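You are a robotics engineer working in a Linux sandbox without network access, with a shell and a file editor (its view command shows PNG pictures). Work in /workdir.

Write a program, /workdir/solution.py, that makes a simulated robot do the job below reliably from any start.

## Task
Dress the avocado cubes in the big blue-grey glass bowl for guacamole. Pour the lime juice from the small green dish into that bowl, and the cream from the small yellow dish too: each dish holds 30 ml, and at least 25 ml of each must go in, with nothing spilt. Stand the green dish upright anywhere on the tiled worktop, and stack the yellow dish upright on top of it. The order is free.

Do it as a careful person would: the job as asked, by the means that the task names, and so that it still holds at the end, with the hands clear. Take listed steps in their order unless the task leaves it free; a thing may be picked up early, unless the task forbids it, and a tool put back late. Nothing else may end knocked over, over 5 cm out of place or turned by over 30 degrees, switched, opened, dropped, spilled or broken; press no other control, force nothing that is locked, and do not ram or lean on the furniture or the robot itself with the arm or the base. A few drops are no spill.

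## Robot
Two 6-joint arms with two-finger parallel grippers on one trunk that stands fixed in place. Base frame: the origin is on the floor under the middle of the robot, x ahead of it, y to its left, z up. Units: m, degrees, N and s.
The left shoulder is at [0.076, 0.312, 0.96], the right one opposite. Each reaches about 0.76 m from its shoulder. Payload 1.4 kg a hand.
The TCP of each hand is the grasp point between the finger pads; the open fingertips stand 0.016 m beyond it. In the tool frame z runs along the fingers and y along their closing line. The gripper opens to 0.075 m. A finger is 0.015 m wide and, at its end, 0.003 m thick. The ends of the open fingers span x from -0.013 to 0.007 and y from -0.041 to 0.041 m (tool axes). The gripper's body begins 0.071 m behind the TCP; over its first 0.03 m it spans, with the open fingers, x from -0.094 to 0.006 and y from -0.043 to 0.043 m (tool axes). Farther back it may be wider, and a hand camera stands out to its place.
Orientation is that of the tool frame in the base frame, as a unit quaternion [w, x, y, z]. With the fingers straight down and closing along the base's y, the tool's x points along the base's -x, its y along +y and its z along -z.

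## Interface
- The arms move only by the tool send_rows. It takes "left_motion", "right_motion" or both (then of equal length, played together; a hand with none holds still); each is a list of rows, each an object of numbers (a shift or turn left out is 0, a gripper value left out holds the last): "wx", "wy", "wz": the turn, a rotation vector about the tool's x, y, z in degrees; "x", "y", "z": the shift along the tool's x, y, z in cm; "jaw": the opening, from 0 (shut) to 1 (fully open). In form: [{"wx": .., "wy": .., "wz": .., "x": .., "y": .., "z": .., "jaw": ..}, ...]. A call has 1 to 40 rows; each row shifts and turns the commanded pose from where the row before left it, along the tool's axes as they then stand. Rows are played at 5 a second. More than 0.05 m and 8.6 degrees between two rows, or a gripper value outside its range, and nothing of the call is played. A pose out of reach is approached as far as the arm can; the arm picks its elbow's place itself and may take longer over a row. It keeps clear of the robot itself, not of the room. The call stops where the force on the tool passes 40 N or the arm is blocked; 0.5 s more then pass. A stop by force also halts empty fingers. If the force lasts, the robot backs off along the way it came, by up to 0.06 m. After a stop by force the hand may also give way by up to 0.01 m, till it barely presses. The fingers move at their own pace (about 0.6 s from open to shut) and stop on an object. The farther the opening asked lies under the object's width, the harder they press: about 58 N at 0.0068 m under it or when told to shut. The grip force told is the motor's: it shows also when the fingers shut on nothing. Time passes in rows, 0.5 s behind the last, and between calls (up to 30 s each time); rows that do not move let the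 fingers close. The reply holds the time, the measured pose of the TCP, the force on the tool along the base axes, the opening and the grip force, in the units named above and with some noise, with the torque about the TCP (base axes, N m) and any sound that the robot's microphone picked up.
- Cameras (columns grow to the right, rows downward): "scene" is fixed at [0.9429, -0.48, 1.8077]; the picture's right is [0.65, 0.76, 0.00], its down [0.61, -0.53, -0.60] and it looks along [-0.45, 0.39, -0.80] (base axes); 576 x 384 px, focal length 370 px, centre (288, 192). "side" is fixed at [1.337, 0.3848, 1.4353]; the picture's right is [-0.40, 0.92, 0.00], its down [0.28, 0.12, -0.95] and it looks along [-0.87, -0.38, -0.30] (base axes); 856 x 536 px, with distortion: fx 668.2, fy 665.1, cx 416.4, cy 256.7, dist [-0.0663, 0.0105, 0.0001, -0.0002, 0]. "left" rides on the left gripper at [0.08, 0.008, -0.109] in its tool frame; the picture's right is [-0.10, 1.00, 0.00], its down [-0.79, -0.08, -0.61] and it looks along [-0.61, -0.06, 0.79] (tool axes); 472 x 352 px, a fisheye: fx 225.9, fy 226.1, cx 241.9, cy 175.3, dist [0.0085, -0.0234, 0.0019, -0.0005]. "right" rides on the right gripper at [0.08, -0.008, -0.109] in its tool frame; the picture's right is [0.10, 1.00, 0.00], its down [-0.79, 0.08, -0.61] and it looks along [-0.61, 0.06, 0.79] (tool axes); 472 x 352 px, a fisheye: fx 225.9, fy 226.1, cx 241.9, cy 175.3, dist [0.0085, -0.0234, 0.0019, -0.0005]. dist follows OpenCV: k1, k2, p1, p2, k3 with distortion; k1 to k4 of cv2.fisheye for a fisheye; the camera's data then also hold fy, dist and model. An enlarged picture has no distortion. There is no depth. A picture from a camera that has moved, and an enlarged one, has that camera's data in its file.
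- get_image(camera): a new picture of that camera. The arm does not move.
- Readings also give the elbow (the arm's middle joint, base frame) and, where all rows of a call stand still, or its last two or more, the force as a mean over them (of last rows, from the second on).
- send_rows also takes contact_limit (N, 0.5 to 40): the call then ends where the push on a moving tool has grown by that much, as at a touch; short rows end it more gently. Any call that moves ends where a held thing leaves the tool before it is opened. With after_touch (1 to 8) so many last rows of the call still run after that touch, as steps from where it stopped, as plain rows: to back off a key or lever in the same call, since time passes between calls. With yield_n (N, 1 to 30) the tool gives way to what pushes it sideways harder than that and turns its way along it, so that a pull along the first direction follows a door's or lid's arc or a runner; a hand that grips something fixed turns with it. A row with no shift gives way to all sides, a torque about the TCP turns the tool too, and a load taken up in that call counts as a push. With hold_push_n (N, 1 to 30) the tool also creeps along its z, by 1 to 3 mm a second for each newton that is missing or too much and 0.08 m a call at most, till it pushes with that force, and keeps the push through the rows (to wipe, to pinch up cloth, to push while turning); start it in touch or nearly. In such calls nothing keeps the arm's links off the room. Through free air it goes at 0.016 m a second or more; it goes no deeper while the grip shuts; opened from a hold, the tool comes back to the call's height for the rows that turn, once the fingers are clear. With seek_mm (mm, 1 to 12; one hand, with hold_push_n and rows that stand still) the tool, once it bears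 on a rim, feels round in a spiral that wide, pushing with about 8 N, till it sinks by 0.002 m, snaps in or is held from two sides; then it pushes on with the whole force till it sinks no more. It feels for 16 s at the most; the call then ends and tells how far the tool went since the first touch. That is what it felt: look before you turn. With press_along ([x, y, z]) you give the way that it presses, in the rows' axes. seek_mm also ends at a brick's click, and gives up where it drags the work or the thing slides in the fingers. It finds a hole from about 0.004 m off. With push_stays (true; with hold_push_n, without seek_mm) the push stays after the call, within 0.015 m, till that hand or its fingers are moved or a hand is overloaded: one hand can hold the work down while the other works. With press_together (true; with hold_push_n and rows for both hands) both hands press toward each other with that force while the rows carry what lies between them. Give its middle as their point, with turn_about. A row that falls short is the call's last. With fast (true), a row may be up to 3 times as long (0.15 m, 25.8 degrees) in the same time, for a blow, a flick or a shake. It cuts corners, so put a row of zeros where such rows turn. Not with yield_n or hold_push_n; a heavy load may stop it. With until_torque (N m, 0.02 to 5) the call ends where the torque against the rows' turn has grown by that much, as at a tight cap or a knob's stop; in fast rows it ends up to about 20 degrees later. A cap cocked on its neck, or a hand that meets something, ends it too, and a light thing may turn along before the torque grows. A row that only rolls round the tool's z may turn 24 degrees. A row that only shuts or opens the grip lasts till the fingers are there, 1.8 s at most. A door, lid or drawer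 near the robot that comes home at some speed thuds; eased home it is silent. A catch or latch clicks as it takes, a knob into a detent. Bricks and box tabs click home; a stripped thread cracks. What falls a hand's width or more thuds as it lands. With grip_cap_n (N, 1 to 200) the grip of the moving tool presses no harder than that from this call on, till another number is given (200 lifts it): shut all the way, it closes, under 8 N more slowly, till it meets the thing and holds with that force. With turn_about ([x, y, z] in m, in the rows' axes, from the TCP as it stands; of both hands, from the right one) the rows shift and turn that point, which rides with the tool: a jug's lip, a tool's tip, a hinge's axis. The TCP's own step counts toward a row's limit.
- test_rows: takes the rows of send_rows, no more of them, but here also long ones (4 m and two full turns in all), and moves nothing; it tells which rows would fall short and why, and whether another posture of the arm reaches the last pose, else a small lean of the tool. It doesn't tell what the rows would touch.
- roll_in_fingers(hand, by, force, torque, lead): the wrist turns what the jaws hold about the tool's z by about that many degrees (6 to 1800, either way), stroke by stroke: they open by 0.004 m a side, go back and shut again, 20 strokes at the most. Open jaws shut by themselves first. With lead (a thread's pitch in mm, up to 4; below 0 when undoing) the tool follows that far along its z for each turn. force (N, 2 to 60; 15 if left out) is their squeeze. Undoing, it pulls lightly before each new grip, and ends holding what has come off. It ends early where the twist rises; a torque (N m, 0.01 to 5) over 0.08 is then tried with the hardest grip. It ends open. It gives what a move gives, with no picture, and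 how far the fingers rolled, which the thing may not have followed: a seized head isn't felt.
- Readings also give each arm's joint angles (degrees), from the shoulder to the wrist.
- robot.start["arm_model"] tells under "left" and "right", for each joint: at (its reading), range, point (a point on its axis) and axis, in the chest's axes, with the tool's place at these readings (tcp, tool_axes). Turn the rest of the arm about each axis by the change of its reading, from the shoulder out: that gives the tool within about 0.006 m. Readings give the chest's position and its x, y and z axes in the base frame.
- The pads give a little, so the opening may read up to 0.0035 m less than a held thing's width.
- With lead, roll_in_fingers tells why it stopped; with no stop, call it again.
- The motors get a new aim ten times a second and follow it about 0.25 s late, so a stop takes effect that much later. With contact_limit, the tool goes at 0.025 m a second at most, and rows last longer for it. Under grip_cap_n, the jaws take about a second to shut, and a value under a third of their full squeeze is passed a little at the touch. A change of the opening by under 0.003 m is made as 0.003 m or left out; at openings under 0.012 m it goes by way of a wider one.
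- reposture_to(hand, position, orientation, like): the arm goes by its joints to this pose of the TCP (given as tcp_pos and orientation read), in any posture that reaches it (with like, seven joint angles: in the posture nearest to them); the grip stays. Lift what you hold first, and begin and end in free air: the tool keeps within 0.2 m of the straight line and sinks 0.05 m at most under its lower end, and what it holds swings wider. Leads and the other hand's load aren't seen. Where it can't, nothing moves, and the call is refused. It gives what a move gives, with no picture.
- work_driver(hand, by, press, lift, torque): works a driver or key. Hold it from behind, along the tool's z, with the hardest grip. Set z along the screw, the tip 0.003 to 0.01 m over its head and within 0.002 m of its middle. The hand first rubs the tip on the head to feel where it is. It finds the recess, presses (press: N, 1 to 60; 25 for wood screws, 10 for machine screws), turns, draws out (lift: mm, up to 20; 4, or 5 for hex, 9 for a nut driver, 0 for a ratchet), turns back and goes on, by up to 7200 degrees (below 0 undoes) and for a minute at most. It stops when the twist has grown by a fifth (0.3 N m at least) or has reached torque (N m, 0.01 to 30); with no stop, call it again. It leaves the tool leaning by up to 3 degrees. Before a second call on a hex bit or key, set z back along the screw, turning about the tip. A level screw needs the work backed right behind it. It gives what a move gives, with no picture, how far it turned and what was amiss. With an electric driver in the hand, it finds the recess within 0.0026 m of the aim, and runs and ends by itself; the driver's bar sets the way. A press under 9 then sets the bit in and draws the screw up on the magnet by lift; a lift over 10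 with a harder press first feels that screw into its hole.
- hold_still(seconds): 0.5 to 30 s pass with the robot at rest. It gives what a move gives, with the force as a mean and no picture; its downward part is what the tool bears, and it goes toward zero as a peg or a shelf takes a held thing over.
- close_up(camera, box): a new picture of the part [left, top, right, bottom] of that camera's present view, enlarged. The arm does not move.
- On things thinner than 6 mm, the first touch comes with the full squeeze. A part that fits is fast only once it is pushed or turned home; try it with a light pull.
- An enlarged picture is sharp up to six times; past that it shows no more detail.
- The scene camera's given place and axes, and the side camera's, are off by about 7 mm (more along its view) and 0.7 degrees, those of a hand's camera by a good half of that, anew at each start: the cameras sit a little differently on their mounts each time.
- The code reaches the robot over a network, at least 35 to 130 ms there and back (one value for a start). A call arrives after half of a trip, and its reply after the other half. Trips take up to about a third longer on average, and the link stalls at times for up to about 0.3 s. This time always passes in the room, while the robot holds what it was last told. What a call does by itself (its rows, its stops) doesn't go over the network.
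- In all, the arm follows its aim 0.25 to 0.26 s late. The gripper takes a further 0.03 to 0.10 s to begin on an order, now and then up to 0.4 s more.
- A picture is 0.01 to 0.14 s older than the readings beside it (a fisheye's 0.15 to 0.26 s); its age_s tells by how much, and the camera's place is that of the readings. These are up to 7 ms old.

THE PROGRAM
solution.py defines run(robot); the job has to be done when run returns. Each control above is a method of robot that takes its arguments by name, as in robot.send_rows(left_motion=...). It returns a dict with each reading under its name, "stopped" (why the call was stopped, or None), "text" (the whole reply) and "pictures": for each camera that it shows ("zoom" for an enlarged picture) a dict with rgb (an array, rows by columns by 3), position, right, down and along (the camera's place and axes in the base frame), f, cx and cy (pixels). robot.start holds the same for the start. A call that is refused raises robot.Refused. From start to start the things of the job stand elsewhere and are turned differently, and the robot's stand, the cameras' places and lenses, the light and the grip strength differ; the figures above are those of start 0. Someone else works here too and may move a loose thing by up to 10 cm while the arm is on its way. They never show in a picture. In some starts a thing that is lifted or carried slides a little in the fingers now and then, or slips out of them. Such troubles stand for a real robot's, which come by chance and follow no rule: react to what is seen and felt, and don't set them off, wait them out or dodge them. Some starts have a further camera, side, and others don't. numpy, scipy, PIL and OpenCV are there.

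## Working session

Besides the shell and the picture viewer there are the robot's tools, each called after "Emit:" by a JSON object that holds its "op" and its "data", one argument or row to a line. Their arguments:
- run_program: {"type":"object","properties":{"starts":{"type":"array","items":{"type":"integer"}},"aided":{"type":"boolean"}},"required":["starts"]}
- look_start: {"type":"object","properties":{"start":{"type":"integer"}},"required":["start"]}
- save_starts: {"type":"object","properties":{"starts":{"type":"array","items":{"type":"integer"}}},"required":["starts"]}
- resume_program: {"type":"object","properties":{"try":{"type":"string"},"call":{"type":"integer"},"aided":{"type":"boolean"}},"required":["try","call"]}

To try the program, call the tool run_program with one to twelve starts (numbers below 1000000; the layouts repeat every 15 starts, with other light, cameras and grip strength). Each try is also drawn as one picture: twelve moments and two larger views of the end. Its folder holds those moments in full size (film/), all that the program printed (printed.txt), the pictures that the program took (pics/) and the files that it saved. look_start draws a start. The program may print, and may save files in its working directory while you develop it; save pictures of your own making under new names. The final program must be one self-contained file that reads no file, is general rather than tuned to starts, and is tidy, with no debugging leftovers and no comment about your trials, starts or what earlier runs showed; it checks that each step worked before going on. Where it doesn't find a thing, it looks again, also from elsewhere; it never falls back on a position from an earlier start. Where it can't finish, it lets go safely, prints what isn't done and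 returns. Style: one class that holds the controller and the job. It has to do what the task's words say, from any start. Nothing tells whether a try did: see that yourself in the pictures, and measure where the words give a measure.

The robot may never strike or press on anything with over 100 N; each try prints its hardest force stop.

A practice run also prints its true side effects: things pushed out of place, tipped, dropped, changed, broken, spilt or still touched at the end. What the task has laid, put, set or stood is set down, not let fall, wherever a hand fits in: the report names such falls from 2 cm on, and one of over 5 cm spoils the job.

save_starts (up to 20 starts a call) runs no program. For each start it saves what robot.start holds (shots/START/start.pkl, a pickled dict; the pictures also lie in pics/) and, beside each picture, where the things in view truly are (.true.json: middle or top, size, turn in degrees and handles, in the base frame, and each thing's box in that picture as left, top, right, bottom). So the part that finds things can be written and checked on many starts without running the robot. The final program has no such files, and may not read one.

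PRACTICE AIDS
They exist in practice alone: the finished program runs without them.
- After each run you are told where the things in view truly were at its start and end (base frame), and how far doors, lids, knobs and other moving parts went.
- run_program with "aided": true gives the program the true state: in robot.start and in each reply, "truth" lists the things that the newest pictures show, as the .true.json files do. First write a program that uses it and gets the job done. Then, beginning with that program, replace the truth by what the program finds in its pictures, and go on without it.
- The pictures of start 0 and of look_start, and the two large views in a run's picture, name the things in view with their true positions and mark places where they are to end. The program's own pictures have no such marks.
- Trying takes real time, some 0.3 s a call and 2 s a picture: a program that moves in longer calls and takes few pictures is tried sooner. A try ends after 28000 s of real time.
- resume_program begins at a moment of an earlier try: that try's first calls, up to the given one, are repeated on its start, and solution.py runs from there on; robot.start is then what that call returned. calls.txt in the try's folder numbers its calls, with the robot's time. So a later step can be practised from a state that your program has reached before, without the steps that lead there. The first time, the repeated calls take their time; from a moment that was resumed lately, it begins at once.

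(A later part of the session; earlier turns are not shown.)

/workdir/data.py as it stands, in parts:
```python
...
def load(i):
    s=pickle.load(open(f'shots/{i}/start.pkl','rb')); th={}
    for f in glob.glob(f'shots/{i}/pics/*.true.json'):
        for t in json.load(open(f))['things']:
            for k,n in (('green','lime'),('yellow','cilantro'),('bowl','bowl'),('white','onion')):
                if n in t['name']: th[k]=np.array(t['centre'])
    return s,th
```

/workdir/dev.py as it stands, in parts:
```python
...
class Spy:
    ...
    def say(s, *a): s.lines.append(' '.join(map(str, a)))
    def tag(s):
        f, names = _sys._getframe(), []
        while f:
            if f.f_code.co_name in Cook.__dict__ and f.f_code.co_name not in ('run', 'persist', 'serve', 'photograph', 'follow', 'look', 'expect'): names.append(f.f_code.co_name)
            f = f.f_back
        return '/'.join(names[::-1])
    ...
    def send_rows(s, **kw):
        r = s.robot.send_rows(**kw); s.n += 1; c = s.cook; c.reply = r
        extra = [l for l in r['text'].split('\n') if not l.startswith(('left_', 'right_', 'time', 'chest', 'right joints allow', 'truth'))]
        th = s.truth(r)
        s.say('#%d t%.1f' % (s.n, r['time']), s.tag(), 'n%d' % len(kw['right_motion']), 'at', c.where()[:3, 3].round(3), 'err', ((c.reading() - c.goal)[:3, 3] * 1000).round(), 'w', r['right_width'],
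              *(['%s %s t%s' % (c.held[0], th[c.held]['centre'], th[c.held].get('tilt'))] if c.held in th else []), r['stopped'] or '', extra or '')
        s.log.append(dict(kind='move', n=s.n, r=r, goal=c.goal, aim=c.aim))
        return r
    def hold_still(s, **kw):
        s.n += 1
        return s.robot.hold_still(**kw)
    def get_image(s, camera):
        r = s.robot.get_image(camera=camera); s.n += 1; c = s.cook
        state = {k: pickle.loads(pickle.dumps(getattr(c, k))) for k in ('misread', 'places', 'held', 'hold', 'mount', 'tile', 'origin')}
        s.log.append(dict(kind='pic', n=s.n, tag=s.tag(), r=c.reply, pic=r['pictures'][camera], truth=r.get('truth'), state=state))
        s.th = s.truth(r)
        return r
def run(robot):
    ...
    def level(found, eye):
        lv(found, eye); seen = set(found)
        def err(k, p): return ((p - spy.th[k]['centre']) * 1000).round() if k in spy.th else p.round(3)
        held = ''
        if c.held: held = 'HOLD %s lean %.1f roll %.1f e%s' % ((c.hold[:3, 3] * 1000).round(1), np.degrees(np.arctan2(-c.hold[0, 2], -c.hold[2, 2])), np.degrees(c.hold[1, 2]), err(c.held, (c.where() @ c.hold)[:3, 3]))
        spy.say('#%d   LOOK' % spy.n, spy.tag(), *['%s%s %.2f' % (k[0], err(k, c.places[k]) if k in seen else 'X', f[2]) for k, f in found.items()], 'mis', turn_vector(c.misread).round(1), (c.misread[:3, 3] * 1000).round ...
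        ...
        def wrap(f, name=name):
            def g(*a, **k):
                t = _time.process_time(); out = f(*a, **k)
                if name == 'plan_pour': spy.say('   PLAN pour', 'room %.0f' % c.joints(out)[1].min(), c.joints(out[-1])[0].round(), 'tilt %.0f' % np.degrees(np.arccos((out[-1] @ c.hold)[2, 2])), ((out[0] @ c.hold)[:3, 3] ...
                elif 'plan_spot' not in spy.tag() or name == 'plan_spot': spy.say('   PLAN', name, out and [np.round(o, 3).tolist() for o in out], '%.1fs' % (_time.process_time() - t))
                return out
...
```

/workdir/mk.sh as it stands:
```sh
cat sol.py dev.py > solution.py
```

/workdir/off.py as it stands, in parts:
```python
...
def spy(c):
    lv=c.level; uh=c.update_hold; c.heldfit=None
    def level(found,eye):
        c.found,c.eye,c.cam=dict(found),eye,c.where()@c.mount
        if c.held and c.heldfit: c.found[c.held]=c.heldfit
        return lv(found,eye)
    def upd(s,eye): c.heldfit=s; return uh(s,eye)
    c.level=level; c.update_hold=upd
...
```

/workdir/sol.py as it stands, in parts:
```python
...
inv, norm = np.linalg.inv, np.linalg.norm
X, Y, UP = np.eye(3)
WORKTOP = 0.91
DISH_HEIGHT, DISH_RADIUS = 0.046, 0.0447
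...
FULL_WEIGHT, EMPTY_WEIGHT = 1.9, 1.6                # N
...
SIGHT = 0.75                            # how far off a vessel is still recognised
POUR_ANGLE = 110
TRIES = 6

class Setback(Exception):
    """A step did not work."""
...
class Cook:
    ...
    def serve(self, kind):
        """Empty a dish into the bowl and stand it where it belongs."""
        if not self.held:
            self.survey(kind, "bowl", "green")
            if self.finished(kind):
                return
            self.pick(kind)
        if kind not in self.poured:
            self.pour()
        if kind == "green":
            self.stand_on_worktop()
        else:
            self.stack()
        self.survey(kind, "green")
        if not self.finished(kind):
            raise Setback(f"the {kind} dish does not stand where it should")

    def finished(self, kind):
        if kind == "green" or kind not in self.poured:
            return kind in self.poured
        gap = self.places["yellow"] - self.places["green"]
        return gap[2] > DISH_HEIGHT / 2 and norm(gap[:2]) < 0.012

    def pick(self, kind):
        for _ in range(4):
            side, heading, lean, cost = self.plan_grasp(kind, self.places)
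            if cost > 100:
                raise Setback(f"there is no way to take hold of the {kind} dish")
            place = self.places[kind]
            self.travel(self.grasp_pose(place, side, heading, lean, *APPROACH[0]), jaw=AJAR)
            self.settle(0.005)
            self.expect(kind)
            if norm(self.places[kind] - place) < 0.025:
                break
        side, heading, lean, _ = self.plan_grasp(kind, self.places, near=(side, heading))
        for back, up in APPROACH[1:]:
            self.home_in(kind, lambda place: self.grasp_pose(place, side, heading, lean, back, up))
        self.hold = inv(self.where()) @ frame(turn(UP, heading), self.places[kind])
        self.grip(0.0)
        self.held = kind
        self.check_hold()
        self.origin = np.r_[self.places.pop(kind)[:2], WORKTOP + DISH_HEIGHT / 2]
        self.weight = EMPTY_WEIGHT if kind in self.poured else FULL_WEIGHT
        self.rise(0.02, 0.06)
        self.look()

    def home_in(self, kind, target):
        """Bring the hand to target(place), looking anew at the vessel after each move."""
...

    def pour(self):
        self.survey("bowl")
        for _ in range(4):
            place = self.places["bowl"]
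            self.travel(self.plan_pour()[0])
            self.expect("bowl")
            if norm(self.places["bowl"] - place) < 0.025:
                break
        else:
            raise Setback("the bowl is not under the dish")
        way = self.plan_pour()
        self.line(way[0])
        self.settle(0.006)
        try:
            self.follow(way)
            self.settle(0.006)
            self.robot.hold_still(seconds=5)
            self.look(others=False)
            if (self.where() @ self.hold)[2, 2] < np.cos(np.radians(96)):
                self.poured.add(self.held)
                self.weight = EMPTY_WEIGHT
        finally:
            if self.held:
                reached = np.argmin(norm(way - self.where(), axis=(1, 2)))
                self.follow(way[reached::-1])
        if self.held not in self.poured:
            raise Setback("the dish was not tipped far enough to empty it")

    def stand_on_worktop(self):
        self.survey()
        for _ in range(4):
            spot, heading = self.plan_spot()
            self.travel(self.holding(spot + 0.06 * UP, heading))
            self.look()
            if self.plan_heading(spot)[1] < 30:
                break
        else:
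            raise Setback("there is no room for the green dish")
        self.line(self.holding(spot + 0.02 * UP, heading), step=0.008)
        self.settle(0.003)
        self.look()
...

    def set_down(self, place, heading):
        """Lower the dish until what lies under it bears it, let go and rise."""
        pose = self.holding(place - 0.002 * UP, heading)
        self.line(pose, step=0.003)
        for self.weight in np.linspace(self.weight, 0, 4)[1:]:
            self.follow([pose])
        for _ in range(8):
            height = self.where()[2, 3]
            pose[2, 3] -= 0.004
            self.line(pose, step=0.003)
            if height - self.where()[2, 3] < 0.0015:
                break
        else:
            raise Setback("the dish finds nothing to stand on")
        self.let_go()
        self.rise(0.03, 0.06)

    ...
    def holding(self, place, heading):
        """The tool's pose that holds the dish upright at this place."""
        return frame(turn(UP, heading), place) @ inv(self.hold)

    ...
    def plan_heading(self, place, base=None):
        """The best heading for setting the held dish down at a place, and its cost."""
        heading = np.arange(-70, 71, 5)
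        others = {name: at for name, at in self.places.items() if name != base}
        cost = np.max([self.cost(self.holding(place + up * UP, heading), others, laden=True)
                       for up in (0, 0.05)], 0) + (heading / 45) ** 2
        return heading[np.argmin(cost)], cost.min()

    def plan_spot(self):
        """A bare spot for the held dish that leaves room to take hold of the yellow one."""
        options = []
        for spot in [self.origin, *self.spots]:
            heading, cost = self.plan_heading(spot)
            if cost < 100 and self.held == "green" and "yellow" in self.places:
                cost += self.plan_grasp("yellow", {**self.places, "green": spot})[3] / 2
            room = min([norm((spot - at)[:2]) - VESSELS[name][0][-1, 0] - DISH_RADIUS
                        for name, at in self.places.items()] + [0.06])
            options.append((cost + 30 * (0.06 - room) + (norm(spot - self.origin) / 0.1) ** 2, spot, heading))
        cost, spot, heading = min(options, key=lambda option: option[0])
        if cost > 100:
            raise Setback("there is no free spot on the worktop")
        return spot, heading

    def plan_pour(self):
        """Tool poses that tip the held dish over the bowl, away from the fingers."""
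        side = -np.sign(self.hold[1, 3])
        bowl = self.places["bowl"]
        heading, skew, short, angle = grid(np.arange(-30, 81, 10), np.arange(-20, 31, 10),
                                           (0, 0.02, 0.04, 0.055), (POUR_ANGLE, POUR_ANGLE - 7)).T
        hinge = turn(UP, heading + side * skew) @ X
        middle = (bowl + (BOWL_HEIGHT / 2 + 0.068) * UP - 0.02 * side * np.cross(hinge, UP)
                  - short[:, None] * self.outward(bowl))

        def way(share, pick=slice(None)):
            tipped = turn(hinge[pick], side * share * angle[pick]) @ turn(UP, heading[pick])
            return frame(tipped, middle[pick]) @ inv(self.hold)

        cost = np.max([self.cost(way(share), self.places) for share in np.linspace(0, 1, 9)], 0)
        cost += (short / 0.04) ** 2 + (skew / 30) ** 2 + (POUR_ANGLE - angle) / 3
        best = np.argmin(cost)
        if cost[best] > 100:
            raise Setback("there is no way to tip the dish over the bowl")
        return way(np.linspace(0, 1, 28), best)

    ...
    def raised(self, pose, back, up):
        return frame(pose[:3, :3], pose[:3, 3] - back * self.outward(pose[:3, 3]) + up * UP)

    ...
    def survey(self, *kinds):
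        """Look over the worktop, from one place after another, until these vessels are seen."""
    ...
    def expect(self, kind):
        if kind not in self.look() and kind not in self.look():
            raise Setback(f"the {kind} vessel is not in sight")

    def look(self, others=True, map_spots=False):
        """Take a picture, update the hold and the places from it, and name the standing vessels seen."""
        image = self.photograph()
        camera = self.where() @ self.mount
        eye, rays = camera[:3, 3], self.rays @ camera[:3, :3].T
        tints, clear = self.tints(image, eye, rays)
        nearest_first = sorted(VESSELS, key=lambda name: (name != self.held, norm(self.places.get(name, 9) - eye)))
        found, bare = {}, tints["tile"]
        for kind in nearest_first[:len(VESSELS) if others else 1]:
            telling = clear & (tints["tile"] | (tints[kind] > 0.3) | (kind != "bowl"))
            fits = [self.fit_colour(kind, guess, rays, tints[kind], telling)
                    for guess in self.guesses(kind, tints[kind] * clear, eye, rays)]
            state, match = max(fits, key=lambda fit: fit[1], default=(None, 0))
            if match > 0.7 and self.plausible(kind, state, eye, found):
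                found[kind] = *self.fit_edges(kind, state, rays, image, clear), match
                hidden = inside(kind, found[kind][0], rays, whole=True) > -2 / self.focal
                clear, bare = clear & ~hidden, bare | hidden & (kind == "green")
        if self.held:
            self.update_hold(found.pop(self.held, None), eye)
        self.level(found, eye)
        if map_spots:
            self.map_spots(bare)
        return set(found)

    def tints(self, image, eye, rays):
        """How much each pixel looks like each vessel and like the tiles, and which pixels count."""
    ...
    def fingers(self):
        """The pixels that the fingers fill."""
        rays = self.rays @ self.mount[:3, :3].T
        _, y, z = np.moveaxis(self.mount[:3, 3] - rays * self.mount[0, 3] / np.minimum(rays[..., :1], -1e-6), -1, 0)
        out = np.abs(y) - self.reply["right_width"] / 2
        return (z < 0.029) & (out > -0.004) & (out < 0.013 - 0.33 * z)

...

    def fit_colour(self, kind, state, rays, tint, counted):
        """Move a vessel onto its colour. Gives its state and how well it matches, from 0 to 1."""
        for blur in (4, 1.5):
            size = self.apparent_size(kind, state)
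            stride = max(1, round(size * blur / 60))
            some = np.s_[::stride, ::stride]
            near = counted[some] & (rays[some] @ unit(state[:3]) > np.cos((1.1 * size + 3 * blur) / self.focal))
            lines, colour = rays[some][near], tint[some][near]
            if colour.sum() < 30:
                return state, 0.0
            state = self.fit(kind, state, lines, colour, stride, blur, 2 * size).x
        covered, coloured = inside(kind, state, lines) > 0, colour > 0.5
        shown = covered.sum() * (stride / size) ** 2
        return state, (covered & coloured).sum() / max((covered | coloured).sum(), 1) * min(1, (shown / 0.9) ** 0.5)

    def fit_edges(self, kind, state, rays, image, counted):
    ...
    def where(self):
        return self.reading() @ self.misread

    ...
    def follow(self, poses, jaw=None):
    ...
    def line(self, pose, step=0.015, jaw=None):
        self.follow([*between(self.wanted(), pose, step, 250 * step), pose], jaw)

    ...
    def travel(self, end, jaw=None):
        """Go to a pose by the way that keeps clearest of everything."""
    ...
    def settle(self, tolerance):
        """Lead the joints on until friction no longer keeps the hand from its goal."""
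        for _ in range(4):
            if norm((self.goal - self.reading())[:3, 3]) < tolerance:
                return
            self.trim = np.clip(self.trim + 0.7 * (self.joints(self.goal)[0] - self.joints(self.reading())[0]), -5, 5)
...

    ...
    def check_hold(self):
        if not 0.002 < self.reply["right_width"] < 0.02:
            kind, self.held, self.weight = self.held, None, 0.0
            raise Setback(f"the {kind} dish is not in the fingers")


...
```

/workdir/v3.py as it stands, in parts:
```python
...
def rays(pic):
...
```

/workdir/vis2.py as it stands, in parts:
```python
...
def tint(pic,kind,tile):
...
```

View /workdir/view/a.png

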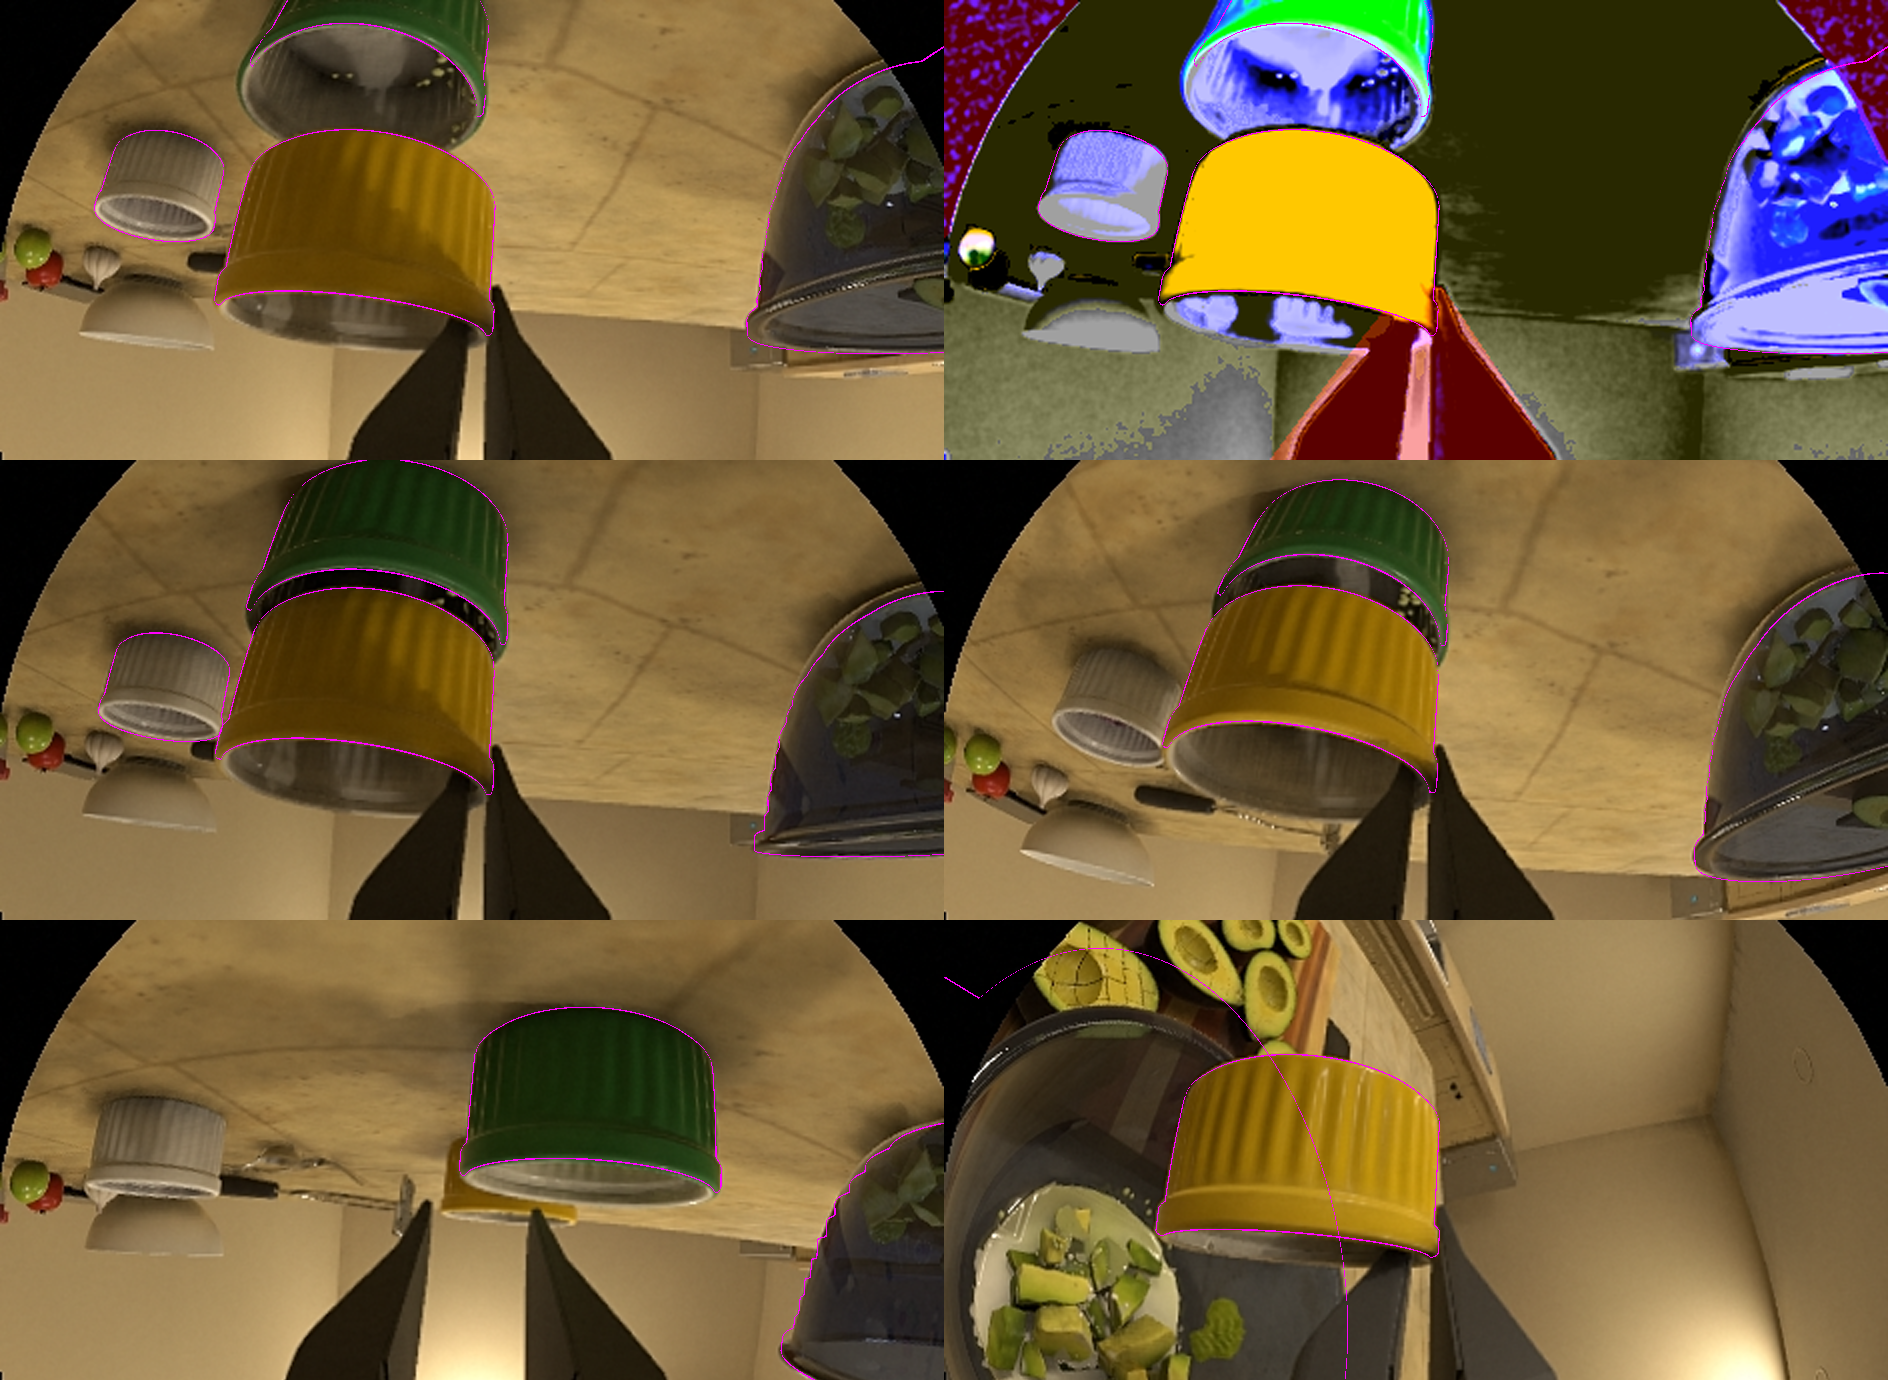

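```bash
cd /workdir && python - <<'EOF'
s=open('sol.py').read()
def rep(a,b):
    global s
    assert s.count(a)==1,(a,s.count(a)); s=s.replace(a,b)
rep('''        if not self.held:
            self.survey(kind, "bowl", "green")
            if self.finished(kind):
                return
            self.pick(kind)
''','''        self.survey(*{kind, "bowl", "green"} - {self.held})
        if not self.held:
            if self.finished(kind):
                return
            self.pick(kind)
''')
a=s.index("    def pour(self):"); b=s.index("    def set_down(")
s=s[:a]+'''    def pour(self):
        for _ in range(4):
            place = self.places["bowl"]
            self.travel(self.way_to_pour()[0])
            self.expect("bowl")
            if norm(self.places["bowl"] - place) < 0.025:
                break
        else:
            raise Setback("the bowl is not under the dish")
        way = self.way_to_pour()
        self.line(way[0])
        self.settle(0.006)
        try:
            self.follow(way)
            self.settle(0.006)
            self.robot.hold_still(seconds=5)
            self.look(others=False)
            if (self.where() @ self.hold)[2, 2] < np.cos(np.radians(EMPTY_ANGLE)):
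                self.poured.add(self.held)
                self.weight = EMPTY_WEIGHT
        finally:
            if self.held:
                reached = np.argmin(norm(way - self.where(), axis=(1, 2)))
                self.follow(way[reached::-1])
        if self.held not in self.poured:
            raise Setback("the dish was not tipped far enough to empty it")

    def way_to_pour(self):
        way, cost = self.plan_pour()
        if cost > 100:
            self.stand_on_worktop()
            raise Setback("the dish cannot be tipped over the bowl with this hold")
        return way

    def stand_on_worktop(self):
        for _ in range(4):
            spot, heading = self.plan_spot()
            self.travel(self.raised(self.holding(spot, heading), 0.03, 0.07))
            self.look()
            heading, cost = self.plan_heading(spot)
            if cost < 30:
                break
        else:
            raise Setback(f"there is no room for the {self.held} dish")
        self.line(self.holding(spot + 0.02 * UP, heading), step=0.008)
        self.settle(0.003)
        self.look()
        self.set_down(spot, heading)

    def stack(self):
        for _ in range(4):
            place = self.places["green"] + DISH_HEIGHT * UP
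            heading, cost = self.plan_heading(place, "green")
            if cost > 100:
                self.stand_on_worktop()
                raise Setback("the top of the green dish cannot be reached with this hold")
            self.travel(self.raised(self.holding(place, heading), 0.035, 0.04))
            self.settle(0.005)
            self.expect("green")
            if norm((self.places["green"] - place)[:2]) < 0.025:
                break
        self.home_in("green", lambda green: self.holding(green + (DISH_HEIGHT + 0.014) * UP, heading))
        self.set_down(self.places["green"] + DISH_HEIGHT * UP, heading)

'''+s[b:]
rep('''        """Tool poses that tip the held dish over the bowl, away from the fingers."""''','''        """Tool poses that tip the held dish over the bowl, away from the fingers, and their cost."""''')
rep("(0, 0.02, 0.04, 0.055), (POUR_ANGLE, POUR_ANGLE - 7)).T","(0, 0.02, 0.04, 0.055), POUR_ANGLES).T")
rep("(POUR_ANGLE - angle) / 3","((POUR_ANGLES[0] - angle) / 5) ** 2")
rep('''        if cost[best] > 100:
            raise Setback("there is no way to tip the dish over the bowl")
        return way(np.linspace(0, 1, 28), best)''','''        return way(np.linspace(0, 1, 28), best), cost[best]''')
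rep("POUR_ANGLE = 110\n","POUR_ANGLES, EMPTY_ANGLE = (110, 104, 99), 95\n")
rep("options.append((cost + 30 * (0.06 - room) + (norm(spot - self.origin) / 0.1) ** 2, spot, heading))",
    "cost += 30 * (0.06 - room) + (norm(spot - self.origin) / 0.1) ** 2 + (max(spot[0] - 0.6, 0) / 0.05) ** 2\n            options.append((cost, spot, heading))")
rep('''            telling = clear & (tints["tile"] | (tints[kind] > 0.3) | (kind != "bowl"))
''','''            # Through the glass anything may show, so only the tiles tell firmly against the bowl.
            weights = clear * np.where(tints["tile"] | (tints[kind] > 0.3) | (kind != "bowl"), 1, 0.4)
''')
rep("tints[kind], telling)","tints[kind], weights)")
rep("def fit_colour(self, kind, state, rays, tint, counted):","def fit_colour(self, kind, state, rays, tint, weights):")
rep("near = counted[some] & (rays","near = (weights[some] > 0) & (rays")
rep("lines, colour = rays[some][near], tint[some][near]","lines, colour, weight = rays[some][near], tint[some][near], weights[some][near]")
rep("lines, colour, stride, blur, 2 * size).x","lines, colour, weight * stride, blur, 2 * size).x")
rep('''        shown = covered.sum() * (stride / size) ** 2
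        return state, (covered & coloured).sum() / max((covered | coloured).sum(), 1) * min(1, (shown / 0.9) ** 0.5)
''','''        overlap = weight ** 2 @ (covered & coloured) / max(weight ** 2 @ (covered | coloured), 1)
        return state, overlap * min(1, np.sqrt(covered.sum() / 0.8) * stride / size)
''')
rep('''            kind, self.held, self.weight = self.held, None, 0.0
''','''            kind, self.held, self.weight = self.held, None, 0.0
            self.places[kind] = np.r_[(self.where() @ self.hold)[:2, 3], WORKTOP + DISH_HEIGHT / 2]
''')
rep('''        self.held = kind
        self.check_hold()
        self.origin = np.r_[self.places.pop(kind)[:2], WORKTOP + DISH_HEIGHT / 2]
''','''        self.held = kind
        self.origin = np.r_[self.places.pop(kind)[:2], WORKTOP + DISH_HEIGHT / 2]
        self.check_hold()
''')
open('sol.py','w').write(s)
d=open('dev.py').read()
d=d.replace("if name == 'plan_pour': spy.say(","if name == 'plan_pour': res = out; out = res[0]; spy.say(").replace("c.places['bowl']).round(3))\n","c.places['bowl']).round(3), 'cost %.1f' % res[1]); out = res\n")
d=d.replace("""        s.log.append(dict(kind='move', n=s.n, r=r, goal=c.goal, aim=c.aim))""","""        s.log.append(dict(kind='move', n=s.n, r=r, goal=c.goal, aim=c.aim, tag=s.tag(), held=c.held))""")
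d=d.replace("state=state))\n","state=state))\n")
d=d.replace("        held = ''\n","        held = ''; spy.log[-1]['after'] = dict(places={k: c.places[k].copy() for k in seen}, match={k: f[2] for k, f in found.items()}, hold=c.hold.copy(), misread=c.misread.copy())\n")
open('dev.py','w').write(d)
EOF
cat > sm.py <<'EOF'
# compact summary of runs: sm.py PREFIX
import sys,glob,pickle,numpy as np,re
np.set_printoptions(suppress=True)
N=(('green','lime'),('yellow','cilantro'),('bowl','bowl'),('white','onion'))
def tr(t): return {k:x for x in t or [] for k,n in N if n in x['name']}
def lean(h): return np.degrees(np.arctan2(-h[0,2],-h[2,2]))
for d in sorted(glob.glob(f'runs/{sys.argv[1]}*'),key=lambda d:(d[:8],int(d.split('start')[1]))):
    try: L=pickle.load(open(d+'/log.pkl','rb'))
    except Exception: print(d,'no log'); continue
    out=[]; last={}; big=[]; leans=[]; prev=None; cur=None
    for l in L:
        th=tr(l['r'].get('truth') if l['kind']=='move' else l['truth'])
        held=l['held'] if l['kind']=='move' else l['state']['held']
        for k,x in th.items():
            p=np.array(x['centre'])
            if k!=held and k in last and np.linalg.norm(p-last[k][0])>0.004: out.append('%s:%s#%d%s%s'%('MOVED' if not last[k][1] else 'rel',k[0],l['n'],((p-last[k][0])*1000).round().astype(int),'T%d'%x['tilt'] if x.get('tilt',0)>2 else ''))
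            last[k]=p,k==held
        if held!=cur:
            if leans: out.append('%s lean %.0f>%.0f'%(cur[0],leans[0],leans[-1]))
            leans=[]; cur=held
        if l['kind']=='pic' and 'after' in l:
            a=l['after']
            if held: leans.append(lean(a['hold']))
            for k,p in a['places'].items():
                ref=last[k][0] if k in last else (last['bowl'][0]+[0.125,-0.44,0] if 'bowl' in last else None)
                if k in th or k=='white' and ref is not None:
                    e=np.linalg.norm((p-ref)[:2])
                    if e>(0.04 if k=='white' else 0.025): big.append('%s#%d:%d/%.2f'%(k[0],l['n'],e*1000,a['match'][k]))
            if held and 'bowl' in last and held in th and th[held]['tilt']>60: out.append('pour t%d@%s'%(th[held]['tilt'],((np.array(th[held]['centre'])-last['bowl'][0])*1000).round().astype(int)))
        if l['kind']=='move':
            if l['r']['stopped']: out.append('STOP#%d %s'%(l['n'],l['r']['stopped'][20:60]))
            if 'out of reach' in l['r']['text']: out.append('REACH#%d'%l['n'])
            if 'let_go' in l['tag'] and prev and prev['held'] and prev['held'] in tr(prev['r'].get('truth')): x=tr(prev['r']['truth'])[prev['held']]; out.append('down z%.3f t%d'%(x['centre'][2],x['tilt']))
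            prev=l
    if 'green' in last and 'yellow' in last: out.append('END %s at %s'%(((last['yellow'][0]-last['green'][0])*1000).round().astype(int),last['green'][0][:2]))
    print(d[5:],'|',', '.join(out),'| BIG '+' '.join(big) if big else '')
EOF
python rp.py 012_start6 2 -106 -101 -48 -34; sh mk.sh
```

```text
-106 pour b[-10.  -1.   0.] a[-4.  -0.3] r-11 0.85 | y a[ 16.4 -53.9] r-16 0.92 | mis [ 1.6  0.7 -0.2] [ 5. -8.  1.]
-101 pour b[2. 7. 0.] a[ 1.1 -1.4] r-3 0.91 | y a[-5.9  0.2] r-7 0.98 | mis [ 0.5  1.2 -0.3] [ 7. -2.  1.]
-48 pour b[-8.  4.  0.] a[-0.7 -0.2] r0 0.90 | y[ 1. 12.  0.] a[-0.2 -0. ] r-1 0.97 | g a[-0.3  0.5] r-4 0.97 | mis [-0.6  2.4  1.1] [12.  3.  1.]
-34 pick/home g[-9. -1.  0.] a[-0.2 -0.1] r-9 0.96 | mis [-0.4  2.8  0.8] [11.  2. -1.]
```

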